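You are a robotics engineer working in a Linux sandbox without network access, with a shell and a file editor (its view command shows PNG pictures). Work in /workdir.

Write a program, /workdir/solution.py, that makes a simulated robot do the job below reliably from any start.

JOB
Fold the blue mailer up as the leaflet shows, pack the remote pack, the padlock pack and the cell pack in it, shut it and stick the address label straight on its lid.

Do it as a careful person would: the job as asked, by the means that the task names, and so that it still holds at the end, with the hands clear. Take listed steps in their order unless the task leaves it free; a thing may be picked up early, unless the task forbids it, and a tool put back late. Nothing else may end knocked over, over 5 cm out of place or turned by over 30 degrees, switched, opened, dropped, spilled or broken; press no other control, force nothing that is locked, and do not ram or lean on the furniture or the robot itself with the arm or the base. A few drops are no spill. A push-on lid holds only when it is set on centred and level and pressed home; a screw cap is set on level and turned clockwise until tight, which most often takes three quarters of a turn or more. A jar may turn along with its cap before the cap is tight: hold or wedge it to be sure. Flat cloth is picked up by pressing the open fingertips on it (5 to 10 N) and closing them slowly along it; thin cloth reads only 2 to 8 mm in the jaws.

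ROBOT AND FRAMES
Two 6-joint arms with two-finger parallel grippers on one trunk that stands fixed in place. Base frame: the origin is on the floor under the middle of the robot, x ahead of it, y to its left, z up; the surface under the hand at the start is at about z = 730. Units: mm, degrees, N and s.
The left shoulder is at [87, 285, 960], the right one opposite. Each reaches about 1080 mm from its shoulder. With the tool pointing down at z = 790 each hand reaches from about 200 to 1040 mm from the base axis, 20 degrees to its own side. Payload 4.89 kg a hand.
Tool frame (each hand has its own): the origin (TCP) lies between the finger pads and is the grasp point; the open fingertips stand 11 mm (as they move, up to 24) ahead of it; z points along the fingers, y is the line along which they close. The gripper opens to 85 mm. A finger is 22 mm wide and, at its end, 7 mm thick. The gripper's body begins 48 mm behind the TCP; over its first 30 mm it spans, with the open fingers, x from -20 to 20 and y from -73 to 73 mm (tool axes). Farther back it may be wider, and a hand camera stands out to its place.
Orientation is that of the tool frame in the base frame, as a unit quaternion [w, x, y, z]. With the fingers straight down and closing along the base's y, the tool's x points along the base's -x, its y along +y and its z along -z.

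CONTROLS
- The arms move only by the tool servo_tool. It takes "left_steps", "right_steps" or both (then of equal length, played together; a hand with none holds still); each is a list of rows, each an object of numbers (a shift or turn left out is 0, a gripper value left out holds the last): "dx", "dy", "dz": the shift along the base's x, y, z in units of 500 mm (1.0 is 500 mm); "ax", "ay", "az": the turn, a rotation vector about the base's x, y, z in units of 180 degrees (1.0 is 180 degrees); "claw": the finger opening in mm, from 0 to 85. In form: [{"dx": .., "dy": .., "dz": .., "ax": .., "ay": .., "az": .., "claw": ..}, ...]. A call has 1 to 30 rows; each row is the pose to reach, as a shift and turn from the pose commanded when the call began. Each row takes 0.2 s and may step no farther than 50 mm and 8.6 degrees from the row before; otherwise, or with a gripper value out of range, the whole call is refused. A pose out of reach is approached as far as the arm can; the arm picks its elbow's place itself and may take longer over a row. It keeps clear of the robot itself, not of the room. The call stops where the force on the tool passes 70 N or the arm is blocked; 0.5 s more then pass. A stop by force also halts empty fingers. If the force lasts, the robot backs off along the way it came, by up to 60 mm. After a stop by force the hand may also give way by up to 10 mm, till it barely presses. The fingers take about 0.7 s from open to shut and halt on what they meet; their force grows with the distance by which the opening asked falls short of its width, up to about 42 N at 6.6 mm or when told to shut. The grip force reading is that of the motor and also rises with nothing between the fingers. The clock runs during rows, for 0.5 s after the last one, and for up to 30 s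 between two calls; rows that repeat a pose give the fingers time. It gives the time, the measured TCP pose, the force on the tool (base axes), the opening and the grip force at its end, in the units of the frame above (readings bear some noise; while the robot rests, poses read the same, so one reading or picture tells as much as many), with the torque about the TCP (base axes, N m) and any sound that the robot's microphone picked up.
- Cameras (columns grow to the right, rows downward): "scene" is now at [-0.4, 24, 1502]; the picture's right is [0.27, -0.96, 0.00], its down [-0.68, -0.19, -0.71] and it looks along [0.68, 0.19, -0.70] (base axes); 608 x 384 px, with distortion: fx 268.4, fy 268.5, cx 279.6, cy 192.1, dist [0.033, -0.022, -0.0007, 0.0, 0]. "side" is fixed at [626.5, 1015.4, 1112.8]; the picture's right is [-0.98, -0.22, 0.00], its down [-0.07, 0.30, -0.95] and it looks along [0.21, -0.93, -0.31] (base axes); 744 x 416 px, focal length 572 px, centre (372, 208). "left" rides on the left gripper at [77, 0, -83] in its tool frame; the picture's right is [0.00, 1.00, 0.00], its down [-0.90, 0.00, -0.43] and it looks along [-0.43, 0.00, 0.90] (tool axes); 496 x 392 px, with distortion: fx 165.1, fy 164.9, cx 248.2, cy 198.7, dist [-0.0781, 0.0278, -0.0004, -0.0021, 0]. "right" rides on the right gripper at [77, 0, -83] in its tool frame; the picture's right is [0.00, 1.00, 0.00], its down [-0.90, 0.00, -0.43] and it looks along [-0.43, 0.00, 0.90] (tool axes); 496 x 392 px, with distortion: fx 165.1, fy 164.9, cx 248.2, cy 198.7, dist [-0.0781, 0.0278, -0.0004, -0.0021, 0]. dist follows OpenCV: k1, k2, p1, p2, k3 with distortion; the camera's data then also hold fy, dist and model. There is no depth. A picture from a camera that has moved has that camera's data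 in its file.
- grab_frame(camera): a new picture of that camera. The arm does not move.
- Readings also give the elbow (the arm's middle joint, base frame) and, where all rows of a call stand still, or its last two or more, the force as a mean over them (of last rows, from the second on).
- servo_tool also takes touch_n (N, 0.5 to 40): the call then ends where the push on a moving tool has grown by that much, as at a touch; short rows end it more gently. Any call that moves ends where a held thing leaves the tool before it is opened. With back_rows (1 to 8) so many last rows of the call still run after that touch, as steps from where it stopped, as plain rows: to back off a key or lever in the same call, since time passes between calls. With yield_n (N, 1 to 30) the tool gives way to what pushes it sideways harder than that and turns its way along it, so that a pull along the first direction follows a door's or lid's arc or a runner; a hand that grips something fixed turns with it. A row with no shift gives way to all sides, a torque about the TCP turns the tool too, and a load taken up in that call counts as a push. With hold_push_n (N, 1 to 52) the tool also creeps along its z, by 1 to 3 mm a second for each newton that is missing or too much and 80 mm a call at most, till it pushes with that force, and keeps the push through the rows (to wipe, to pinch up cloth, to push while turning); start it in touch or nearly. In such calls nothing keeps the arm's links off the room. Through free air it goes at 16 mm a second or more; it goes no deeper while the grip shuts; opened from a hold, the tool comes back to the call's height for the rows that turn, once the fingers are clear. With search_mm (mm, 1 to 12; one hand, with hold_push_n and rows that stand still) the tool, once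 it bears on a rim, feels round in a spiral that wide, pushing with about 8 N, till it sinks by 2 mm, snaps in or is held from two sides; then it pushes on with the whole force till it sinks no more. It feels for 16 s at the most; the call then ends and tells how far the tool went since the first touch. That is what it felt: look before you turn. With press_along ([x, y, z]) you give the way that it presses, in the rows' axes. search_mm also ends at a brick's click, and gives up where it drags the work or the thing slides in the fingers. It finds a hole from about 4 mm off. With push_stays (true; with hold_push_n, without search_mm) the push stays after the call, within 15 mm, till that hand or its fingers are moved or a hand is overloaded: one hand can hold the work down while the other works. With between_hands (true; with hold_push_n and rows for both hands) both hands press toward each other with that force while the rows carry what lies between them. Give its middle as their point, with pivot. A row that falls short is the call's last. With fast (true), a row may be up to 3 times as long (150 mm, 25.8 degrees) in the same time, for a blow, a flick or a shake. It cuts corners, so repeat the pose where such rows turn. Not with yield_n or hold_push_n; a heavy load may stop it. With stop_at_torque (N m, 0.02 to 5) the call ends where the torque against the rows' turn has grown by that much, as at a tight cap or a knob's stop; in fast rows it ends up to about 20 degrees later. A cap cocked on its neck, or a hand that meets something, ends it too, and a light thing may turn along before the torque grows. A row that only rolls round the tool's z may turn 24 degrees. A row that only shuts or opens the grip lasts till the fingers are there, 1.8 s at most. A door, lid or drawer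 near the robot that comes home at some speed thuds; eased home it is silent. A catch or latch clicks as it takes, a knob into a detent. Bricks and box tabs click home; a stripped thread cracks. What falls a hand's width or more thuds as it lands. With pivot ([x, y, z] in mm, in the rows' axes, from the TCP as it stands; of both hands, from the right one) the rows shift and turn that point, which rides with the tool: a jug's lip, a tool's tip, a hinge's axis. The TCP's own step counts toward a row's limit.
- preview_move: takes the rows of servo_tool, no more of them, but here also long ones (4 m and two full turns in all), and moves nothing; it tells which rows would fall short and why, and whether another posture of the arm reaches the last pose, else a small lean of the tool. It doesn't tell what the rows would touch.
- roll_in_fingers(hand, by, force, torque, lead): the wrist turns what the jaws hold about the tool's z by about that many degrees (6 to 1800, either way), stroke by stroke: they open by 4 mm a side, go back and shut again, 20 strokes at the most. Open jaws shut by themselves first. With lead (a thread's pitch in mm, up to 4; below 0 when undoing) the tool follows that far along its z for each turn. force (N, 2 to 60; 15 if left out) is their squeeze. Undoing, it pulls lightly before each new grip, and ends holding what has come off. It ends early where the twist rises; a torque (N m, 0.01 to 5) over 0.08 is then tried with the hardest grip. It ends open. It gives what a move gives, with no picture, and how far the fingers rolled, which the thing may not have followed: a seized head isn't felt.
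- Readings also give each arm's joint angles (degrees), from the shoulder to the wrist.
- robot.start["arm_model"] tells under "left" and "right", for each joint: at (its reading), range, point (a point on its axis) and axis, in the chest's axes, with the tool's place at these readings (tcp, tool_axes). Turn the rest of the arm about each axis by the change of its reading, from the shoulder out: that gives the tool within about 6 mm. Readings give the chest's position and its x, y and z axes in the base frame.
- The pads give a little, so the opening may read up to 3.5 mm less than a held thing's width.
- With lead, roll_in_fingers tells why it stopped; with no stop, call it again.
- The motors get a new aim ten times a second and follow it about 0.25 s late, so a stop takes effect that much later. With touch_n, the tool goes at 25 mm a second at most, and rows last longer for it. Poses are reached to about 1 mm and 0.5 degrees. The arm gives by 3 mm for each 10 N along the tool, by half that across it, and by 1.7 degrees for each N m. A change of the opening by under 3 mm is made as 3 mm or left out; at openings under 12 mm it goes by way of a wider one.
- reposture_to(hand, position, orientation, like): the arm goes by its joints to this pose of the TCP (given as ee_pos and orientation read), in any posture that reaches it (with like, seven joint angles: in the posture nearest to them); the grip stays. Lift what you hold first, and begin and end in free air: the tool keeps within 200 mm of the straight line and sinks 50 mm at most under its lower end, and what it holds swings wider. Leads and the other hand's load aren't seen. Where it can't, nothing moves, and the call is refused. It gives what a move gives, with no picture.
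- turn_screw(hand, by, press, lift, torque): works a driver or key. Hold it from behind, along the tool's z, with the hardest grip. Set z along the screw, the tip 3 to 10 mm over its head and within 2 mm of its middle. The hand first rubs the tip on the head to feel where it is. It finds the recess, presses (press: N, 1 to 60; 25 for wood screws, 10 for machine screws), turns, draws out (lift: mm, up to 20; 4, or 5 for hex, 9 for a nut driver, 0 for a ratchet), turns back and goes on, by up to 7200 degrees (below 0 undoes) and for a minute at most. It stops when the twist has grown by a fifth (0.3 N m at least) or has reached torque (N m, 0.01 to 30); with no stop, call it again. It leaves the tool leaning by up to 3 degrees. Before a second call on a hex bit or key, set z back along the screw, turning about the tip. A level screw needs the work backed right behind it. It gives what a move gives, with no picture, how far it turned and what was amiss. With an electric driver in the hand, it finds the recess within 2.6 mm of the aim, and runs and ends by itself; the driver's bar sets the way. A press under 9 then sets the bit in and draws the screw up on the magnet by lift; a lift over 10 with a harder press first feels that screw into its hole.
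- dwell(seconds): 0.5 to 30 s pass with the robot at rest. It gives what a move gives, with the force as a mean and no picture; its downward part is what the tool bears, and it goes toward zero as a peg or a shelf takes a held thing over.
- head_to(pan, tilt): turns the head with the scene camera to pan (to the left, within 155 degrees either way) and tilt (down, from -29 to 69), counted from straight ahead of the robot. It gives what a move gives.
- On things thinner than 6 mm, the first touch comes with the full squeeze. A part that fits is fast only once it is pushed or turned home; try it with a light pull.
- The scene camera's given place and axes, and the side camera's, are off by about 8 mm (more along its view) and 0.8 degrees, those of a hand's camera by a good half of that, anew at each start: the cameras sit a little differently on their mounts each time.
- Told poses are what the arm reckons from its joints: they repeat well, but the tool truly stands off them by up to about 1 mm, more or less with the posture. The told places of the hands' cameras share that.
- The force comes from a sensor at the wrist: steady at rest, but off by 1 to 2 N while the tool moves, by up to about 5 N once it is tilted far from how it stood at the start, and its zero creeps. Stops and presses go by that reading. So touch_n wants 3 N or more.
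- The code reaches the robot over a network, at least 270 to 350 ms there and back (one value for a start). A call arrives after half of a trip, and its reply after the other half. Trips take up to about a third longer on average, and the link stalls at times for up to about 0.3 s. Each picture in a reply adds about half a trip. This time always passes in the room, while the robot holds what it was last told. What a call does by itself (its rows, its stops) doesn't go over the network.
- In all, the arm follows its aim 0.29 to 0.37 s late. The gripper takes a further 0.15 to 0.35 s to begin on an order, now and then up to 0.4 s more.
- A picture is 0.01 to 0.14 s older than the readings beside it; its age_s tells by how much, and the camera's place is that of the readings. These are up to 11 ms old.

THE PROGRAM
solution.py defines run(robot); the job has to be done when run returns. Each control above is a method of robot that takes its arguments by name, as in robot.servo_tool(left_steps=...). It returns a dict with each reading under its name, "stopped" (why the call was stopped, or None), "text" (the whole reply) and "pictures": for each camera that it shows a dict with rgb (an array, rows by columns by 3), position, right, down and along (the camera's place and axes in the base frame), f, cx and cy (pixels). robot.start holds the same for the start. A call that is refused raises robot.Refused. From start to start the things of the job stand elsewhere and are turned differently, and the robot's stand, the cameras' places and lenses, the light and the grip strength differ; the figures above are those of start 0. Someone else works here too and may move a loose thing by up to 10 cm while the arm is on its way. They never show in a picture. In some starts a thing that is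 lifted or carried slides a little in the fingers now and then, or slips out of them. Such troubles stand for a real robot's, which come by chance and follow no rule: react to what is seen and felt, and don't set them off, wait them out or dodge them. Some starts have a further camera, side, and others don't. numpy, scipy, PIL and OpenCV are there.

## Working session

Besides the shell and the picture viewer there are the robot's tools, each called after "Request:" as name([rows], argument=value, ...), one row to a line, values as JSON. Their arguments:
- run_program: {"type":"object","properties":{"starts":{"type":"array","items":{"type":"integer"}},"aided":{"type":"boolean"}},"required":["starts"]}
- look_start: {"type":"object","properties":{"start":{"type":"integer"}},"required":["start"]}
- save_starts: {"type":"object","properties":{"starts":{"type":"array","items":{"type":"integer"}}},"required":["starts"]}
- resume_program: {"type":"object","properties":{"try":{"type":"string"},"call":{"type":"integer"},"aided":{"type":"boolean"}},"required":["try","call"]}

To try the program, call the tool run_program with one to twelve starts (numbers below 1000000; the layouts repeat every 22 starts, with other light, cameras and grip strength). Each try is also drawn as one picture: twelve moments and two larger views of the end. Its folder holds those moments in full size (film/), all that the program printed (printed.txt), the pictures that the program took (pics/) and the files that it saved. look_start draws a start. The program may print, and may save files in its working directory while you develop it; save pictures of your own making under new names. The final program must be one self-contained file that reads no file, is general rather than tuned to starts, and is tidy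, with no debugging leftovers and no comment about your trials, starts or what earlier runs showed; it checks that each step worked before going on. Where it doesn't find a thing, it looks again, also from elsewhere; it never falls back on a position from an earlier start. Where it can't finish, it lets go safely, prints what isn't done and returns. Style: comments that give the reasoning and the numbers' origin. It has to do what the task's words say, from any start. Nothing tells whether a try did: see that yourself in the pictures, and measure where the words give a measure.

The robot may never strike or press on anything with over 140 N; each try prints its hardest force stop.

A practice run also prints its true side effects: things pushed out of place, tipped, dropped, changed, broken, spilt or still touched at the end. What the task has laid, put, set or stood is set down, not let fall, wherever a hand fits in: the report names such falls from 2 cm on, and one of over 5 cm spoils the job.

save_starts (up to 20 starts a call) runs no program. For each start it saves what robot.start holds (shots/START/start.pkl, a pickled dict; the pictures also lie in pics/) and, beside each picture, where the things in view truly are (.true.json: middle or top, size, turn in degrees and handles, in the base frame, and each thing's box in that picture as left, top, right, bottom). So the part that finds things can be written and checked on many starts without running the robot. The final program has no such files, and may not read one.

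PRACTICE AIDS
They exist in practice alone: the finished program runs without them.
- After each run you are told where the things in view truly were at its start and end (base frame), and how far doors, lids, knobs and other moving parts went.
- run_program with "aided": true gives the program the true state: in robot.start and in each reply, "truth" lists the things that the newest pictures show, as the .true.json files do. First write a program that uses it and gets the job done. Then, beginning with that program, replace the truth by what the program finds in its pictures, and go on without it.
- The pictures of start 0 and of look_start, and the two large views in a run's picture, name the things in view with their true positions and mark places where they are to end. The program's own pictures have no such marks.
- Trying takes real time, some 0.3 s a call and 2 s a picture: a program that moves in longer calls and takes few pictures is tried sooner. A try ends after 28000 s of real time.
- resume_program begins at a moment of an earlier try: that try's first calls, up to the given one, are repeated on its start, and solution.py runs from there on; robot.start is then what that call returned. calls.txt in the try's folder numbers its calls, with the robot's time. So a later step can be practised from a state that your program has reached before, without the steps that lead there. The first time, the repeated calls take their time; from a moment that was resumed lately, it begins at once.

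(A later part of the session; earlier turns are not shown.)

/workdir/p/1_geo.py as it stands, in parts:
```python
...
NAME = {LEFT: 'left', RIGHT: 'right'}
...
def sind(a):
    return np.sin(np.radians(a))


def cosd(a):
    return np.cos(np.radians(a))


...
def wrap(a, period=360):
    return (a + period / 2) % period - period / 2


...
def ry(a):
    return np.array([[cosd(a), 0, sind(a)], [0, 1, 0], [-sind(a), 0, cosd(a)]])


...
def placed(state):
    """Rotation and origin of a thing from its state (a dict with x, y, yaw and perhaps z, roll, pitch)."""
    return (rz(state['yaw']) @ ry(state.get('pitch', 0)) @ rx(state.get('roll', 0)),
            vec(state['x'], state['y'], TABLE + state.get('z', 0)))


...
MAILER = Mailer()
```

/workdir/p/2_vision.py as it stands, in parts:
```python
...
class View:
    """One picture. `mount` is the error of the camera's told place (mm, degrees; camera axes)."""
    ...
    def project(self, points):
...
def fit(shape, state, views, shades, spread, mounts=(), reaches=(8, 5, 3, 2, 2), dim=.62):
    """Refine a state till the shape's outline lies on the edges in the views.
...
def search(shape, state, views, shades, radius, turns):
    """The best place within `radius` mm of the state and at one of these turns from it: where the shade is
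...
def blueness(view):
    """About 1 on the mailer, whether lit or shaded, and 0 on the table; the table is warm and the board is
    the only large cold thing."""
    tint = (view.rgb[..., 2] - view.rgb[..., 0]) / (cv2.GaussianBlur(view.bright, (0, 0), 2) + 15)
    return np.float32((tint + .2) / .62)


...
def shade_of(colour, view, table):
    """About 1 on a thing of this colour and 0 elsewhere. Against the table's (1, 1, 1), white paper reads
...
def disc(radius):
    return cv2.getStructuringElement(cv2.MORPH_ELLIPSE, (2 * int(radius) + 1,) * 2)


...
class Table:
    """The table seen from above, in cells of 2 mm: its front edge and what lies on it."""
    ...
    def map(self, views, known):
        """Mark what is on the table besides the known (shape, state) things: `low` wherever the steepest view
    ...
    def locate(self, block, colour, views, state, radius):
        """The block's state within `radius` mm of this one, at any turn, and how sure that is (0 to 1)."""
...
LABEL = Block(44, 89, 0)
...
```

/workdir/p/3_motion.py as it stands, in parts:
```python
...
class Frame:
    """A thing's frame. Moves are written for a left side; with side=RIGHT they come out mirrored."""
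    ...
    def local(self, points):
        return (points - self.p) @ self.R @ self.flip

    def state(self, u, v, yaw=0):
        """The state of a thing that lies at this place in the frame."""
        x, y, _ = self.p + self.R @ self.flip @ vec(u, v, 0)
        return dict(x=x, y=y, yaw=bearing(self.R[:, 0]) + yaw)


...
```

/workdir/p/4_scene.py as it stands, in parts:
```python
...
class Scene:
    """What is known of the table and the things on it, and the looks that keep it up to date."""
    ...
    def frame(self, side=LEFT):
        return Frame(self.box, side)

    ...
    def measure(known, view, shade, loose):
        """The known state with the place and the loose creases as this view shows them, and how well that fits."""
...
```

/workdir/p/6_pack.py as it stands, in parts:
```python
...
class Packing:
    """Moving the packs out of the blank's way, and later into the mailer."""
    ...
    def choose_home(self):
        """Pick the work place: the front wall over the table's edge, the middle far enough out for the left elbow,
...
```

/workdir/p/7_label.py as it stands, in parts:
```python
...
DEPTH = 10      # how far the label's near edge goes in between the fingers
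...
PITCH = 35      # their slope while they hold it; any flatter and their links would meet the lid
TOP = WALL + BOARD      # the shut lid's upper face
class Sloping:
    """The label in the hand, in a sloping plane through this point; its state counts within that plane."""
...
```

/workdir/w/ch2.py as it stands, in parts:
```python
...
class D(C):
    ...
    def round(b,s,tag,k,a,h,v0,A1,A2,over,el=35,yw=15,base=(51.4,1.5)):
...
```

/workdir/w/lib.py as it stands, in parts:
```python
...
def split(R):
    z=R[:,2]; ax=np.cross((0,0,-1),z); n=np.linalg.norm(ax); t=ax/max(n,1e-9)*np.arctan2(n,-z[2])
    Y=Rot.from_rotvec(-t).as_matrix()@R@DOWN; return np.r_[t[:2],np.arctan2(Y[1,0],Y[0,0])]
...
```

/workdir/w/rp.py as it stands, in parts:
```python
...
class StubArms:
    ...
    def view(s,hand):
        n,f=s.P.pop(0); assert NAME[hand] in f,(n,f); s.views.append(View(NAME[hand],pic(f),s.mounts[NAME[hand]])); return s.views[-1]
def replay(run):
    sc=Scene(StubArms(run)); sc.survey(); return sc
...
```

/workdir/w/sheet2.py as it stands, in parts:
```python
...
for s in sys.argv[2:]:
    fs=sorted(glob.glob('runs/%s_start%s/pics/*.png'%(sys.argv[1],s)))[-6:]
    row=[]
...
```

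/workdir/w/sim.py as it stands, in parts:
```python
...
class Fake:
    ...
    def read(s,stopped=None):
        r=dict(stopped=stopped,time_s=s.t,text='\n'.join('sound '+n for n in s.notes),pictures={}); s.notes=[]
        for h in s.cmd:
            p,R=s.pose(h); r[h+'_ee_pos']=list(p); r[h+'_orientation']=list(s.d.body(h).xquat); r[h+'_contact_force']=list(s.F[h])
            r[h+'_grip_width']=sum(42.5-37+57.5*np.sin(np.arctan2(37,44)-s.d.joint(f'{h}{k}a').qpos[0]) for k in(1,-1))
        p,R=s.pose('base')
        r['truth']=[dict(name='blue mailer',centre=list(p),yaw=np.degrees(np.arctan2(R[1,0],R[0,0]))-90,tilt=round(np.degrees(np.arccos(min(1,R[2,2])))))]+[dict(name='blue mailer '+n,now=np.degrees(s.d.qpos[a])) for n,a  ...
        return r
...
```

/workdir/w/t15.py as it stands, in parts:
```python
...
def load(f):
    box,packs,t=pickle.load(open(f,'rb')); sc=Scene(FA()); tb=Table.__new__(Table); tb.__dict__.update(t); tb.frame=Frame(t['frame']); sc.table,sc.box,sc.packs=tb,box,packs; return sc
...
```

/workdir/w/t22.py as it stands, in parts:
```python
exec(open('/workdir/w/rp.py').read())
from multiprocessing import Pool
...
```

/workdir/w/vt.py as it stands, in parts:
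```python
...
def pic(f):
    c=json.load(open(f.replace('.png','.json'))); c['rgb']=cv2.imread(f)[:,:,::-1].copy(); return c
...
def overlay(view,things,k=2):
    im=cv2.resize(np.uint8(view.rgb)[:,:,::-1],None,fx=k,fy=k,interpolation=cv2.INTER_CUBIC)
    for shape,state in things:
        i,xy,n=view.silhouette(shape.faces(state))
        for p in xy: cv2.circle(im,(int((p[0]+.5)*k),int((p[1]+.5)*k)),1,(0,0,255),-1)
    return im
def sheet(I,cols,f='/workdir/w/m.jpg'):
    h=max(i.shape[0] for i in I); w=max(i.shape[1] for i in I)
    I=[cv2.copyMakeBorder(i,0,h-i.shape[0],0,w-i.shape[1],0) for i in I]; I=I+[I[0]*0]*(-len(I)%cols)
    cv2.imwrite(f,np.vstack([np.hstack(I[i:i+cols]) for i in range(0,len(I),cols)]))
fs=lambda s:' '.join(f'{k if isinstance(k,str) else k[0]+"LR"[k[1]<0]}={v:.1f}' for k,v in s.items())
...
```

```bash
cd /workdir && sed -n '/^def fit/,/^class Table/p' solution.py | head -150; sed -n '/^class Scene/,/^def front_grip/p' solution.py; cat runs/075_start160/pics/461_right.json
```

```text
def fit(shape, state, views, shades, spread, mounts=(), reaches=(8, 5, 3, 2, 2), dim=.62):
    """Refine a state till the shape's outline lies on the edges in the views.

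    shades: one picture per view that is about 1 on the thing and 0 off it. spread: the keys of the state
    that are free, with how far each may be off. mounts: camera mount errors to refine along with it.
    Returns the state and the share of the outline that met an edge within a pixel."""
    keys, start = list(spread), dict(state)
    # The last unknown is how much blur and glare swell the thing on all sides (px).
    sigma = np.r_[[spread[k] for k in keys], MOUNT_SPREAD * len(mounts), .5]
    prior = np.r_[[start.get(k, 0) for k in keys], np.zeros(6 * len(mounts) + 1)]
    x = np.r_[prior[:len(keys)], np.ravel(mounts), 0]

    def apply(x):
        for i, mount in enumerate(mounts):
            mount[:] = x[len(keys) + 6 * i:][:6]
        return {**start, **dict(zip(keys, x))}

    share = 0.0
    for reach in reaches:
        faces, marks, total = shape.faces(apply(x)), [], 0
        for view, shade in zip(views, shades):
            index, xy, normal = view.silhouette(faces)
            offset, found = steps_near(view, shade, xy, normal, reach, dim)
            marks.append((view, index[found], (xy + offset[:, None] * normal)[found], normal[found]))
            total += len(index)

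        def misses(x):
            faces = shape.faces(apply(x))
            return np.concatenate([((view.project(view.rim_points(faces)[index]) - edge) * normal).sum(axis=1)
                                   for view, index, edge, normal in marks]) + x[-1]

        miss = misses(x)
        if len(miss) < 12:
            return apply(x), 0.0
        slope = np.stack([(misses(x + .05 * e) - miss) / .05 for e in np.eye(len(x))], axis=1)
        step = np.zeros(len(x))
        for _ in range(6):
            # Cauchy weights drop false edges; neighbouring points err together, hence only a quarter each.
            weight = .25 / (1 + ((miss + slope @ step) / (.3 * reach)) ** 2) ** 2
            step = -np.linalg.solve(slope.T @ (slope * weight[:, None]) + np.diag(sigma ** -2.),
                                    slope.T @ (weight * miss) + (x - prior) / sigma ** 2)
        x = x + step
        share = np.sum(np.abs(miss + slope @ step) < 1) / total
    return apply(x), share


def search(shape, state, views, shades, radius, turns):
    """The best place within `radius` mm of the state and at one of these turns from it: where the shade is
    high just inside the outline and low just outside it. Returns the state and that contrast (0 to 1)."""
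    pitch = max(3, radius / 20)
    grid = np.arange(-radius, radius + 1, pitch)
    shifts = np.stack([*np.meshgrid(grid, grid), np.zeros((len(grid),) * 2)], -1).reshape(-1, 1, 3)
    shades = [cv2.GaussianBlur(np.clip(shade, 0, 1), (0, 0), 1) for shade in shades]
    best = -1, state
    for turn in turns:
        turned = {**state, 'yaw': state['yaw'] + turn}
        faces, score, count = shape.faces(turned), np.zeros(len(shifts)), 1
        for view, shade in zip(views, shades):
            index, _, normal = view.silhouette(faces)
            every = len(index) // 70 + 1
            if len(index):
                xy = view.project(view.rim_points(faces)[index[::every]] + shifts)
                gap = normal[::every] * (2 + pitch / 3)
                score += np.nansum(sample(shade, xy - gap) - sample(shade, xy + gap), axis=1)
                count += len(gap)
        k = np.argmax(score)
        if score[k] / count > best[0]:
            best = score[k] / count, {**turned, 'x': state['x'] + shifts[k, 0, 0], 'y': state['y'] + shifts[k, 0, 1]}
    return best[1], best[0]


def gauge(state, view, shade, crease, angles):
    """The state with that one of the crease's angles at which the mailer covers the most blue and the least
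    else. The black grippers count for neither."""
    evidence = np.where(view.bright > 45, np.clip(shade, 0, 1) - .5, 0)
    tries = [{**state, crease: angle} for angle in angles]
    # Where blue shows against blue the picture tells nothing, and a pixel's worth per degree keeps the old angle.
    return max(tries, key=lambda t: (view.mask(MAILER.faces(t)) * evidence).sum() - .5 * abs(t[crease] - state[crease]))


def blueness(view):
    """About 1 on the mailer, whether lit or shaded, and 0 on the table; the table is warm and the board is
    the only large cold thing."""
    tint = (view.rgb[..., 2] - view.rgb[..., 0]) / (cv2.GaussianBlur(view.bright, (0, 0), 2) + 15)
    return np.float32((tint + .2) / .62)


def relative_colours(view, table):
    """The picture divided by the table's colour in it, which takes out the light's cast and strength."""
    seen = view.at(view.rgb, table.cells[::6, ::6]).reshape(-1, 3)
    seen = seen[np.isfinite(seen[:, 0])]
    wood = seen[(seen[:, 0] > 60) & (seen[:, 2] < .85 * seen[:, 0])]
    if len(wood) < 20:
        raise Trouble('no table in the picture')
    return cv2.split(view.rgb / np.median(wood, axis=0))


def shade_of(colour, view, table):
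    """About 1 on a thing of this colour and 0 elsewhere. Against the table's (1, 1, 1), white paper reads
    about (1.1, 1.3, 1.8), the yellow pack (1.1, 1.1, 0.5) and the green one (0.4, 1.0, 0.7)."""
    r, g, b = relative_colours(view, table)
    level = cv2.GaussianBlur(g, (0, 0), 1.5) + .1
    green = (g - r - 2 * np.maximum(b - g, 0)) / level / .45
    # In glare the yellow pack burns out in red and green alike, which the redder table does not.
    red8, green8, blue8 = cv2.split(view.rgb)
    burnt = np.clip(np.minimum.reduce([(red8 - 230) / 10, (green8 - red8 + 17) / 14, (green8 - blue8 - 15) / 20]), 0, 1)
    shade = {'white': np.minimum((b - r) / level / .35, (r - .4) / .6), 'green': green,
             'yellow': np.maximum((g - b) / level / .3 - 2 * np.maximum(green - .35, 0), burnt)}[colour]
    return np.float32(np.clip(shade, 0, 1.5))


def disc(radius):
    return cv2.getStructuringElement(cv2.MORPH_ELLIPSE, (2 * int(radius) + 1,) * 2)


def bare_wood(view, table):
    """The pixels that show the table's top. A grey case lit by the table has the wood's hue at a third of its
    brightness, so deep shadow has to count as a thing, and so has a thin dark line."""
    r, g, b = (cv2.GaussianBlur(c, (0, 0), .7) for c in relative_colours(view, table))
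    dark = np.maximum(.45, .7 * cv2.morphologyEx(g, cv2.MORPH_CLOSE, disc(3)))
    wood = (np.abs(b - r) < .22 * g) & (np.abs(g - r) < .17 * g) & (g > dark)
    # In strong light wood burns out to any pale colour. Unlike a pale thing, it does so by degrees: so a bright,
    # smooth patch that has the wood's colour in some part is wood all over.
    rough = np.max([cv2.morphologyEx(cv2.GaussianBlur(c, (0, 0), .8), cv2.MORPH_GRADIENT, disc(1)) for c in (r, g, b)],
                   axis=0)
    _, patch = cv2.connectedComponents(np.uint8((rough < .04) & (np.minimum(r, g) > .9)), connectivity=4)
    share = np.bincount(patch.ravel(), wood.ravel()) / np.bincount(patch.ravel())
    return wood | ((patch > 0) & (share[patch] > .05))


class Table:
class Scene:
    """What is known of the table and the things on it, and the looks that keep it up to date."""

    def __init__(self, arms):
        self.arms = arms
        self.table = self.box = self.home = None    # home: where the mailer is worked on
        self.packs = {}                             # the states of those that lie on the table

    def frame(self, side=LEFT):
        return Frame(self.box, side)

    def view_from(self, hand, pose):
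        self.arms.move(hand, pose)
        return self.arms.view(hand)

    def survey(self):
        """Find the blank, the table's edge, the packs and all else that lies about."""
        arms = self.arms
        arms.move(RIGHT, REST[RIGHT])
        self.find_blank()
        # Seen with the hand turned three ways, the blank tells how each camera sits on its mount.
        blank = Frame({**self.box, 'yaw': 0})
        left = [self.view_from(LEFT, blank.tip((*(45 * heading(turn) + (30, 0)), height), rz(turn) @ DOWN, 85))
                for turn, height in ((-70, 230), (0, 160), (70, 230))]
        far_left = self.view_from(LEFT, ROOM.tip((780, 450, 260), ry(-15) @ DOWN, 85))
        arms.move(LEFT, REST[LEFT])
        right = [self.view_from(RIGHT, ROOM.tip(place, rx(12) @ rz(turn) @ DOWN, 85))
                 for place, turn in (((760, 40, 220), 70), ((780, 20, 200), 0), ((760, 40, 220), -70))]
        views, free = left + right, dict(x=20, y=20, yaw=10)
        shades = [blueness(view) for view in views]
        self.box, _ = fit(MAILER, self.box, views, shades, free, reaches=(12, 8))
        self.box, share = fit(MAILER, self.box, views, shades, free, [arms.mounts['left'], arms.mounts['right']],
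                              reaches=(8, 5, 4, 3, 2, 2))
        if share < .7:
            raise Trouble('the pictures of the blank disagree')
        views += [far_left] + self.views_of_packs()
        self.table = Table(views, self.box)
        for name in PACKS:
            self.find_pack(name, views)
        self.table.map(views, [(MAILER, self.box)] + [(PACKS[name][0], state) for name, state in self.packs.items()])

    def find_blank(self):
        arms = self.arms
        pictures = arms.robot.start['pictures']
        views = [View(camera, pictures[camera], arms.mounts[camera]) for camera in ('scene', 'left')]
        for x, y in ((760, 230), (760, 230), (760, 0), (760, 430)):      # what both hands reach, then beside it
            views = views or [self.view_from(LEFT, ROOM.tip((x - 60, y, 300), DOWN, 85))]
            state, contrast = search(MAILER, dict(x=x, y=y, yaw=0), views, [blueness(view) for view in views], 200,
                                     range(-48, 49, 6))
            if contrast > .45 and (self.box is None or len(views) == 1):
                self.box = state
                return
            views = None
        raise Trouble('the blue mailer was not found')

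    def views_of_packs(self, shift=0):
        """The right hand's views of the far and the near part of the table beside the mailer."""
        return [self.view_from(RIGHT, ROOM.tip((x, y + shift, 230), lean @ DOWN, 85))
                for x, y, lean in ((890, -40, ry(-15) @ rx(10)), (720, -220, np.eye(3)))]

    def find_pack(self, name, views=None):
        """Search the whole table for a pack, in these views or new ones, then from elsewhere."""
        for shift in (0, -80, 40):
            state, sure = self.table.find(*PACKS[name], views or self.views_of_packs(shift))
            if sure > .5:
                self.packs[name] = state
                return
            views = None
        raise Trouble(f'the {name} was not found')

    def let_go(self):
        """Open each hand a little, draw it back along its fingers and lead it out sideways to its rest."""
        arms = self.arms
        for hand in NAME:
            p, R = arms.measured(hand)
            opening = max(arms.aim[hand][2], min(arms.width(hand) + 20, 85))
            way = [(p - 70 * R[:, 2], R, opening)] if p[2] < TABLE + 200 else []
            if self.box and way:
                frame = self.frame(hand)
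                _, v, w = frame.local(way[0][0])
                way.append((way[0][0] + frame.R @ (0, hand * max(200 - v, 0), max(170 - w, 0)), R, opening))
            arms.resync([hand])
            for pose in [(p, R, opening)] + way + [REST[hand]]:
                with suppress(Trouble, arms.robot.Refused):     # each later leg is still worth trying
                    arms.move(hand, pose, step=25, wait=2)

    def look(self, hand, *loose, station=standby):
        """Measure the mailer's place and the angles of the creases named. Returns the view."""
        rise = 0
        for _ in range(5):
            view = self.view_from(hand, station(self.frame(hand), rise))
            shade = blueness(view)
            # Someone may have moved it, and a wrong place still fits in part: so always search as well.
            found, _ = search(MAILER, self.box, [view], [shade], 130 + rise, range(-36, 37, 6))
            guesses = [self.box] + ([found] if apart(found, self.box) > 6 else [])
            state, share = max((self.measure(guess, view, shade, loose) for guess in guesses), key=lambda t: t[1])
            if share < .4:
                rise = min(rise + 40, 120)
                continue
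            moved, self.box = apart(state, self.box), state
            if moved < 40:      # else the hand goes to its new station and looks again
                return view
        raise Trouble('the mailer does not look as it should')

    @staticmethod
    def measure(known, view, shade, loose):
        """The known state with the place and the loose creases as this view shows them, and how well that fits."""
        # The raised lid is a long lever: held rigid, two degrees in its creases would pull the place 5 mm off.
        spread = {**dict(x=10, y=10, yaw=5), **{k: 2 for k in ('back', 'lid') if k in known}, **dict.fromkeys(loose, 6)}
        state = known
        for reaches in ((8, 5, 3), (4, 3, 2, 2)):
            for crease in loose:
                angles = state[crease] + np.arange(-136, 137, 4)
                angles = angles[(angles > (-40 if crease == 'lid' else -5)) & (angles < 96)]
                state = gauge(state, view, shade, crease, angles)
            state, share = fit(MAILER, state, [view], [shade], spread, reaches=reaches)
        return {**known, **{k: state[k] for k in ('x', 'y', 'yaw', *loose)}}, share


# ---------------------------------------------------------------- folding
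# Creased board springs back to a little over half of the angle that it was bent to, so whatever has to stay
# up is either bent well past upright or held. One hand holds the light mailer while the other folds.
# Poses are written for a hand that works from the left; a mirrored frame makes them the right hand's.

ACROSS = rz(-90) @ DOWN     # fingers down and closing along u, the camera on the hand's own side
PINCH = 42                  # from the front crease to the ends of the fingers that hold the front wall
SEATED = 57                 # pressed to this height, with about 16 N, a side wall's strip lies level
FORK = 26                   # the flattest that the left wrist gets the fingers near the table's edge
OFF_LID = -18               # u of an upright hand: its wrist is 90 mm thick, and the lid's top may lean in to u = 37


def front_grip(frame, angle, opening=0, r=PINCH):
{"position": [743.4, 121.4, 947.0], "right": [-0.9998, -0.0195, 0.0], "down": [-0.0136, 0.701, 0.713], "along": [-0.0139, 0.7128, -0.7012], "f": 165.1, "cx": 248.2, "cy": 198.7, "fy": 164.9, "dist": [-0.0781, 0.0278, -0.0004, -0.0021, 0], "model": "radial", "age_s": 0.033}
```

```bash
cd /workdir && cat w/rp.py; sed -n '/^def placed/,/^def /p;/^class Frame/,/^class /p' solution.py | head -90; grep -n "LABEL" solution.py | head; sed -n '/^class Block/,/^class View/p' solution.py | head -60; nproc
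```

```text
exec(open('/workdir/w/vt.py').read())
class StubRobot:
    def __init__(s,run): s.start={'pictures':{c:pic(f'/workdir/runs/{run}/pics/000_{c}.png') for c in('scene','left','right')}}
class StubArms:
    def __init__(s,run):
        s.robot=StubRobot(run); s.P=sorted(pics(run).items()); s.mounts={k:np.zeros(6) for k in('left','right','scene')}; s.views=[]
    def move(s,*a,**k): pass
    def view(s,hand):
        n,f=s.P.pop(0); assert NAME[hand] in f,(n,f); s.views.append(View(NAME[hand],pic(f),s.mounts[NAME[hand]])); return s.views[-1]
def replay(run):
    sc=Scene(StubArms(run)); sc.survey(); return sc
def mapim(sc,k=2):
    tb=sc.table; im=np.zeros(tb.low.shape+(3,),np.uint8); im[tb.low]=(90,90,90); im[tb.tall]=(200,200,200); im[tb.under(MAILER,sc.box)]=(255,100,0)
    for n,s in sc.packs.items(): im[tb.under(PACKS[n][0],s)]=(0,200,255)
    return cv2.resize(im,None,fx=k,fy=k,interpolation=cv2.INTER_NEAREST)[::-1,::-1].copy()
def save_state(sc,f,extra=({}, {}, {})):
    d={a:b for a,b in sc.__dict__.items() if a!='arms'}; t=sc.table; d['table']={**t.__dict__,'frame':dict(x=t.frame.p[0],y=t.frame.p[1],yaw=t.yaw)}
    pickle.dump(([d,*extra,{LEFT:REST[LEFT],RIGHT:REST[RIGHT]},sc.arms.mounts],0,{}, {}),open(f,'wb'))
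def placed(state):
    """Rotation and origin of a thing from its state (a dict with x, y, yaw and perhaps z, roll, pitch)."""
    return (rz(state['yaw']) @ ry(state.get('pitch', 0)) @ rx(state.get('roll', 0)),
            vec(state['x'], state['y'], TABLE + state.get('z', 0)))


class Block:
    """A cuboid that stands on its state's place, its length along its own x."""

    def __init__(self, length, width, height):
        self.size = length, width, height
        a, b = length / 2, width / 2
        self.parts = [(Face(rectangle(-a, a, -b, b), pitch=3), np.eye(3), vec(0, 0, height))]
        if height > 1:
            for k in (1, -1):
                self.parts += [(Face(rectangle(-a, a, 0, height), pitch=3), rx(90), vec(0, k * b, 0)),
                               (Face(rectangle(-b, b, 0, height), pitch=3), rz(90) @ rx(90), vec(k * a, 0, 0))]

    def faces(self, state):
        R, p = placed(state)
        return [(face, R @ Q, p + R @ q) for face, Q, q in self.parts]


# The mailer's own frame: u from the front wall toward the lid, v to the left, w up from the table,
# the origin under the middle of the bottom. All sizes were measured on the flat blank.
BOARD = 3.0          # thickness; creases lie in the middle of it
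HALF_U = 51.4        # front and back creases
HALF_V = 93.4        # side creases
EAR_V = 89.8         # ear creases
WING_V = 81.8        # wing creases
WALL = 62.4          # height of the walls above their creases
STRIP = 6.6          # width of the strip between outer and inner side wall
LID = 99.0           # from the lid's crease to the tuck's


class Mailer:
    """The blank as a tree of panels. A state holds each crease's angle under the panel's name."""

    def __init__(self):
        self.panels = []
        self.add('bottom', None, (0, 0), None, rectangle(-HALF_U, HALF_U, -HALF_V, HALF_V))
        self.add('front', 'bottom', (-HALF_U, 0), ry,
                 [(0, -EAR_V), (0, EAR_V), (-62, EAR_V), (-62, 9), (-52, 6), (-52, -6), (-62, -9), (-62, -EAR_V)])
        self.add('back', 'bottom', (HALF_U, 0), lambda a: ry(-a), rectangle(0, WALL, -EAR_V, EAR_V))
        self.add('lid', 'back', (WALL, 0), lambda a: ry(-a), rectangle(0, LID, -WING_V, WING_V))
        self.add('tuck', 'lid', (LID, 0), lambda a: ry(-a),
                 [(0, -77), (40, -77), (53, -71), (59, -57), (59, 57), (53, 71), (40, 77), (0, 77)])
        for s in (LEFT, RIGHT):
            def side(name, parent, at, corners, s=s):
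                self.add((name, s), parent, (0, s * at), lambda a: rx(s * a), [(u, s * v) for u, v in corners])
            ear = [(3.6, 0), (3.2, 42), (5, 46), (43, 46), (58.2, 22), (58.5, 0)]
            side('front ear', 'front', EAR_V, [(-u, v) for u, v in ear])
            side('back ear', 'back', EAR_V, ear)
            side('wing', 'lid', WING_V, [(2, 0), (5, 14), (14, 29), (28, 43), (46.5, 53.5), (76, 53.5), (95, 0)])
            side('outer', 'bottom', HALF_V, rectangle(-52.5, 52.5, 0, 63))
            side('strip', ('outer', s), 63, rectangle(-48.7, 48.7, 0, STRIP))
            side('inner', ('strip', s), STRIP, [(-48.7, 0), (48.7, 0), (45, 61.2), (-45, 61.2)])

    def add(self, name, parent, at, hinge, corners):
        self.panels.append((name, parent, vec(*at, 0), hinge, Face(corners, BOARD)))

    def faces(self, state):
        R, p = placed(state)
        frames = {'bottom': (R, p + R[:, 2] * BOARD / 2)}
        for name, parent, at, hinge, _ in self.panels[1:]:
            R, p = frames[parent]
            frames[name] = R @ hinge(state.get(name, 0)), p + R @ at
        return [(face, *frames[name]) for name, _, _, _, face in self.panels]


MAILER = Mailer()


# ---------------------------------------------------------------- seeing

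MOUNT_SPREAD = [4, 4, 8, .5, .5, .5]    # the task's figures for a hand camera's error (mm, degrees)


def sample(image, xy):
class Frame:
    """A thing's frame. Moves are written for a left side; with side=RIGHT they come out mirrored."""

    def __init__(self, state, side=LEFT):
        self.R, self.p = placed(state)
        self.flip = np.eye(3) if side == LEFT else MIRROR

    def tip(self, place, R, opening, at=(0, 0, 0)):
        """The pose (TCP, orientation, opening) that puts the point `at` at this place; `at` counts in
        tool axes from the middle between the fingertips' ends."""
        R = self.R @ self.flip @ R @ self.flip
511:LABEL = Block(44, 89, 0)
1781:        return [(face, self.R @ R, self.p + self.R @ (p - (0, 0, TABLE))) for face, R, p in LABEL.faces(state)]
1800:            state, sure = scene.table.find(LABEL, 'white', [view], FEEDER)
1803:                before, (state, sure) = state, scene.table.locate(LABEL, 'white', [view], state, 100)
1812:        arms, frame, u = self.arms, Frame(self.find()), DEPTH - LABEL.size[0] / 2
1829:            return frame.p + frame.R @ (u, 0, z) + slope[:, 0] * (LABEL.size[0] / 2 - DEPTH)
1855:        state, sure = scene.table.locate(LABEL, 'white', [view], {**frame.state(0, 0), 'z': TOP}, 40)
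1861:        arms, frame, free = self.arms, self.scene.frame(), LABEL.size[0] - DEPTH
1864:        u, z = 2 + LABEL.size[0] / 2 - free * cosd(PITCH), TOP + free * sind(PITCH)
class Block:
    """A cuboid that stands on its state's place, its length along its own x."""

    def __init__(self, length, width, height):
        self.size = length, width, height
        a, b = length / 2, width / 2
        self.parts = [(Face(rectangle(-a, a, -b, b), pitch=3), np.eye(3), vec(0, 0, height))]
        if height > 1:
            for k in (1, -1):
                self.parts += [(Face(rectangle(-a, a, 0, height), pitch=3), rx(90), vec(0, k * b, 0)),
                               (Face(rectangle(-b, b, 0, height), pitch=3), rz(90) @ rx(90), vec(k * a, 0, 0))]

    def faces(self, state):
        R, p = placed(state)
        return [(face, R @ Q, p + R @ q) for face, Q, q in self.parts]


# The mailer's own frame: u from the front wall toward the lid, v to the left, w up from the table,
# the origin under the middle of the bottom. All sizes were measured on the flat blank.
BOARD = 3.0          # thickness; creases lie in the middle of it
HALF_U = 51.4        # front and back creases
HALF_V = 93.4        # side creases
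EAR_V = 89.8         # ear creases
WING_V = 81.8        # wing creases
WALL = 62.4          # height of the walls above their creases
STRIP = 6.6          # width of the strip between outer and inner side wall
LID = 99.0           # from the lid's crease to the tuck's


class Mailer:
    """The blank as a tree of panels. A state holds each crease's angle under the panel's name."""

    def __init__(self):
        self.panels = []
        self.add('bottom', None, (0, 0), None, rectangle(-HALF_U, HALF_U, -HALF_V, HALF_V))
        self.add('front', 'bottom', (-HALF_U, 0), ry,
                 [(0, -EAR_V), (0, EAR_V), (-62, EAR_V), (-62, 9), (-52, 6), (-52, -6), (-62, -9), (-62, -EAR_V)])
        self.add('back', 'bottom', (HALF_U, 0), lambda a: ry(-a), rectangle(0, WALL, -EAR_V, EAR_V))
        self.add('lid', 'back', (WALL, 0), lambda a: ry(-a), rectangle(0, LID, -WING_V, WING_V))
        self.add('tuck', 'lid', (LID, 0), lambda a: ry(-a),
                 [(0, -77), (40, -77), (53, -71), (59, -57), (59, 57), (53, 71), (40, 77), (0, 77)])
        for s in (LEFT, RIGHT):
            def side(name, parent, at, corners, s=s):
                self.add((name, s), parent, (0, s * at), lambda a: rx(s * a), [(u, s * v) for u, v in corners])
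            ear = [(3.6, 0), (3.2, 42), (5, 46), (43, 46), (58.2, 22), (58.5, 0)]
            side('front ear', 'front', EAR_V, [(-u, v) for u, v in ear])
            side('back ear', 'back', EAR_V, ear)
            side('wing', 'lid', WING_V, [(2, 0), (5, 14), (14, 29), (28, 43), (46.5, 53.5), (76, 53.5), (95, 0)])
            side('outer', 'bottom', HALF_V, rectangle(-52.5, 52.5, 0, 63))
            side('strip', ('outer', s), 63, rectangle(-48.7, 48.7, 0, STRIP))
            side('inner', ('strip', s), STRIP, [(-48.7, 0), (48.7, 0), (45, 61.2), (-45, 61.2)])

    def add(self, name, parent, at, hinge, corners):
        self.panels.append((name, parent, vec(*at, 0), hinge, Face(corners, BOARD)))

    def faces(self, state):
        R, p = placed(state)
        frames = {'bottom': (R, p + R[:, 2] * BOARD / 2)}
        for name, parent, at, hinge, _ in self.panels[1:]:
            R, p = frames[parent]
2
```

```bash
cd /workdir && cat > w/t30.py <<'E'
exec(open('/workdir/w/rp.py').read())
import os
out={}
for d in sorted(sum((glob.glob(f'/workdir/runs/{r}_start*') for r in sys.argv[1:]),[])):
    run=d.split('/')[-1]; txt=open(d+'/printed.txt').read()
    m=re.findall(r'turned by (-?\d+)',txt)
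    if not m: continue
    try: sc=replay(run)
    except Exception as e: print(run,'replay',e); continue
    sc.arms.reaches=lambda *a:True; pk=Packing(sc,None); pk.choose_home()
    box={**sc.home,'front':89.5,'back':90,'lid':91,'tuck':88}
    for s in NAME: box.update({('outer',s):90,('strip',s):88,('inner',s):92,('front ear',s):90,('back ear',s):90,('wing',s):90})
    fs_=sorted(glob.glob(d+'/pics/*.png'))[-5:]
    V=[View('right',pic(f),sc.arms.mounts['right']) for f in fs_]
    sh=blueness(V[0]); g,_=search(MAILER,box,[V[0]],[sh],30,range(-6,7,3)); box,share=Scene.measure(g,V[0],sh,())
    pickle.dump((box,sc.arms.mounts,fs_,{**sc.table.__dict__,'frame':dict(x=sc.table.frame.p[0],y=sc.table.frame.p[1],yaw=sc.table.yaw)}),open(f'/workdir/w/lab_{run}.pk','wb'))
    print(run,m,round(share,2),round(box['x'],1),round(box['y'],1),round(box['yaw'],1),sc.arms.mounts['right'],flush=True)
E
(timeout 560 python3 w/t30.py 075 > w/t30a.txt 2>&1 &  timeout 560 python3 w/t30.py 070 > w/t30b.txt 2>&1; wait); cat w/t30a.txt w/t30b.txt
```

```text
075_start158 ['1'] 0.72 720.8 214.4 -0.1 [ 0.6   0.01 -1.29 -0.17 -0.24  0.18]
075_start159 ['-2'] 0.7 681.6 214.1 0.2 [-0.11 -1.02 -0.16 -0.38 -0.3  -0.29]
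075_start160 ['4'] 0.81 686.1 214.9 1.0 [ 0.83  1.74  0.74  0.1  -0.2   0.67]
075_start161 ['1'] 0.86 685.9 215.5 0.6 [-2.26 -0.31  3.5  -0.29 -0.13 -0.02]
075_start162 ['0'] 0.91 688.1 216.5 1.0 [-0.6  -1.15  7.9  -0.46  0.09  0.03]
075_start163 ['3'] 0.93 718.1 214.7 1.4 [-0.15  0.08  2.52 -0.19  0.09 -0.31]
075_start164 ['1'] 0.87 688.0 215.2 -0.5 [ 3.65 -2.94  0.48 -0.06 -0.12  0.08]
075_start165 ['-0'] 0.89 686.5 216.8 0.8 [ 1.25 -0.7   2.4  -0.19  0.18  0.13]
075_start166 ['-0'] 0.91 718.9 216.7 -0.4 [0.4  1.12 3.28 0.1  0.   0.04]
075_start167 ['0'] 0.83 688.2 216.2 -0.5 [ 1.95 -0.09  3.29 -0.07 -0.28  0.16]
075_start168 ['-0'] 0.81 687.3 216.2 -0.9 [ 1.92  3.28 -6.42 -0.44  0.22 -0.28]
075_start169 ['3'] 0.84 717.8 215.8 1.4 [ 2.75  1.72 -1.5  -0.45  0.06  0.11]
070_start144 ['-1'] 0.79 718.8 215.4 -0.1 [ 1.03 -1.15  6.68  0.09 -0.34  0.11]
070_start145 ['1'] 0.89 683.1 215.7 -0.1 [ 4.13 -1.21 10.26  0.04  0.14 -0.03]
070_start146 ['-0'] 0.85 685.0 218.2 1.4 [ 4.22  1.23 -0.91 -0.48  0.66  0.06]
070_start147 ['1'] 0.91 724.2 216.4 1.4 [-2.68  0.46 -8.3   0.23  0.35 -0.05]
070_start149 ['1'] 0.86 722.2 223.6 0.8 [-1.8  -0.3  -2.11  0.04  0.02 -0.09]
070_start153 ['-0'] 0.9 721.8 216.4 -0.1 [-6.    5.42  1.64  0.03 -0.07  0.27]
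070_start154 ['2'] 0.89 688.1 216.8 1.4 [ 5.28  1.23 -9.41  0.16  0.24  0.27]
070_start155 ['-0'] 0.9 719.4 218.8 0.6 [ 1.18 -2.32  0.51 -0.42  0.1  -0.06]
070_start157 ['-1'] 0.86 686.6 216.5 0.6 [ 0.27  2.8   7.85 -0.4   0.17  0.09]
070_start170 ['0'] 0.74 725.9 222.0 -1.2 [ 0.36 -2.48 -0.44 -0.23 -0.08 -0.22]
```

```bash
cd /workdir && cat > w/t31.py <<'E'
exec(open('/workdir/w/vt.py').read())
I=[]
for f in sorted(glob.glob('/workdir/w/lab_0*.pk')):
    run=f.split('lab_')[1][:-3]; box,M,fs_,t=pickle.load(open(f,'rb')); tb=Table.__new__(Table); tb.__dict__.update(t); tb.frame=Frame(t['frame'])
    V=[View('right',pic(x),M['right']) for x in fs_]; frame=Frame(box); slope=frame.R@ry(PITCH); free=44-DEPTH
    u,z=2+22-free*cosd(PITCH),TOP+free*sind(PITCH)+15
    shape=Sloping(slope,frame.p+frame.R@(u,0,z)+slope[:,0]*(22-DEPTH)); view=V[1]
    shade=cv2.morphologyEx(shade_of('white',view,tb),cv2.MORPH_CLOSE,disc(7))
    seat,share=max((fit(shape,dict(x=0,y=y,yaw=yaw),[view],[shade],dict(x=10,y=15,yaw=15),reaches=(12,8,5,3,2,2),dim=0) for y in (0,-12,12) for yaw in (0,-15,15)),key=lambda t:t[1])
    s5,sh5=fit(shape,{**seat,'roll':0,'pitch':0},[view],[shade],dict(x=10,y=15,yaw=15,roll=10,pitch=10,z=2),reaches=(4,3,2,2),dim=0)
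    st,sure=tb.locate(LABEL,'white',[V[2]],{**frame.state(0,0),'z':TOP},40)
    print(run,f"end {wrap(st['yaw']-box['yaw'],180):5.1f} uv",frame.local(placed(st)[1])[:2],'|',fs(seat),f'{share:.2f} |',fs(s5),f'{sh5:.2f}')
    c=view.project(shape.p); im=overlay(view,[(shape,seat)],3); im=cv2.getRectSubPix(im,(300,400),tuple(map(float,(c+.5)*3))); cv2.putText(im,run[-3:]+f" {wrap(st['yaw']-box['yaw'],180):.1f}",(5,20),0,.6,(0,255,0),2)
    if run[:3]=='075': I.append(im)
sheet(I,6)
E
python3 w/t31.py
```

```text
070_start144 end  -1.0 uv [1.26 2.37] | x=0.8 y=-3.3 yaw=-0.5 0.56 | x=0.6 y=-2.5 yaw=-0.3 roll=3.1 pitch=0.5 z=-0.3 0.79
070_start145 end   1.2 uv [1.47 2.88] | x=1.6 y=-2.2 yaw=-0.2 0.58 | x=1.5 y=-1.4 yaw=-0.0 roll=3.3 pitch=-0.3 z=-0.3 0.78
070_start146 end  -0.3 uv [1.85 2.49] | x=1.2 y=-2.8 yaw=-0.3 0.71 | x=1.1 y=-1.7 yaw=0.1 roll=4.1 pitch=-1.7 z=-0.0 0.89
070_start147 end   0.7 uv [0.41 3.42] | x=3.0 y=-3.5 yaw=-2.4 0.65 | x=3.0 y=-2.2 yaw=-2.0 roll=3.8 pitch=0.0 z=-0.5 0.87
070_start149 end   0.6 uv [1.16 3.28] | x=1.4 y=-3.9 yaw=-1.2 0.65 | x=1.3 y=-2.9 yaw=-1.1 roll=3.4 pitch=-0.5 z=-0.4 0.86
070_start153 end  -0.2 uv [-0.45  3.85] | x=2.6 y=-3.6 yaw=-1.0 0.61 | x=2.4 y=-2.8 yaw=-0.7 roll=3.4 pitch=-1.1 z=-0.3 0.84
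070_start154 end   2.5 uv [-1.4   2.18] | x=3.3 y=-2.9 yaw=0.9 0.70 | x=3.2 y=-1.9 yaw=1.6 roll=3.7 pitch=-1.1 z=-0.2 0.90
070_start155 end  -0.6 uv [2.89 2.89] | x=2.1 y=-2.8 yaw=-0.0 0.62 | x=2.1 y=-1.8 yaw=0.1 roll=3.3 pitch=-0.5 z=-0.3 0.85
070_start157 end  -0.8 uv [0.11 3.44] | x=2.3 y=-2.7 yaw=0.2 0.59 | x=2.2 y=-2.1 yaw=0.4 roll=2.4 pitch=0.1 z=-0.4 0.79
070_start170 end   0.5 uv [3.19 3.86] | x=-1.0 y=-3.4 yaw=0.2 0.57 | x=-1.2 y=-2.4 yaw=0.7 roll=3.4 pitch=-0.3 z=-0.3 0.74
075_start158 end   0.9 uv [2.38 4.27] | x=1.2 y=-5.9 yaw=-1.5 0.65 | x=1.0 y=-4.9 yaw=-1.2 roll=3.8 pitch=-0.3 z=-0.3 0.88
075_start159 end  -1.7 uv [0.04 3.13] | x=1.4 y=-4.4 yaw=-0.9 0.61 | x=1.3 y=-3.4 yaw=-0.6 roll=4.0 pitch=0.3 z=-0.5 0.83
075_start160 end   3.7 uv [-0.54  0.49] | x=1.1 y=-5.0 yaw=-0.8 0.62 | x=1.0 y=-4.1 yaw=-0.4 roll=3.5 pitch=0.6 z=-0.5 0.83
075_start161 end   0.3 uv [1.69 3.21] | x=0.3 y=-2.5 yaw=-1.1 0.54 | x=0.2 y=-1.7 yaw=-0.9 roll=2.9 pitch=0.1 z=-0.4 0.75
075_start162 end  -0.0 uv [0.92 1.46] | x=1.5 y=-2.3 yaw=-1.4 0.58 | x=1.3 y=-1.4 yaw=-1.3 roll=3.4 pitch=-0.2 z=-0.4 0.80
075_start163 end   2.9 uv [0.04 2.39] | x=3.0 y=-3.1 yaw=-1.7 0.69 | x=2.9 y=-2.1 yaw=-1.5 roll=3.6 pitch=-1.5 z=-0.2 0.89
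075_start164 end   0.8 uv [1.98 3.35] | x=1.3 y=-4.7 yaw=-1.0 0.66 | x=1.1 y=-3.6 yaw=-0.4 roll=3.8 pitch=-0.1 z=-0.3 0.84
075_start165 end  -0.2 uv [1.54 3.49] | x=1.6 y=-3.1 yaw=-1.3 0.60 | x=1.5 y=-2.3 yaw=-1.1 roll=3.0 pitch=-0.1 z=-0.4 0.80
075_start166 end  -0.1 uv [-0.26  2.85] | x=2.2 y=-2.1 yaw=0.8 0.68 | x=2.1 y=-1.5 yaw=0.8 roll=2.1 pitch=-0.0 z=-0.4 0.75
075_start167 end   0.2 uv [1.13 2.66] | x=0.0 y=-2.6 yaw=0.3 0.57 | x=-0.1 y=-1.7 yaw=0.6 roll=3.4 pitch=0.8 z=-0.4 0.77
075_start168 end  -0.2 uv [1.35 4.17] | x=-0.8 y=-5.8 yaw=-0.8 0.58 | x=-0.9 y=-4.8 yaw=-0.6 roll=3.7 pitch=0.0 z=-0.3 0.79
075_start169 end   2.8 uv [1.78 1.42] | x=1.2 y=-3.2 yaw=-0.8 0.65 | x=1.1 y=-2.3 yaw=-0.3 roll=3.3 pitch=-0.4 z=-0.3 0.86
```

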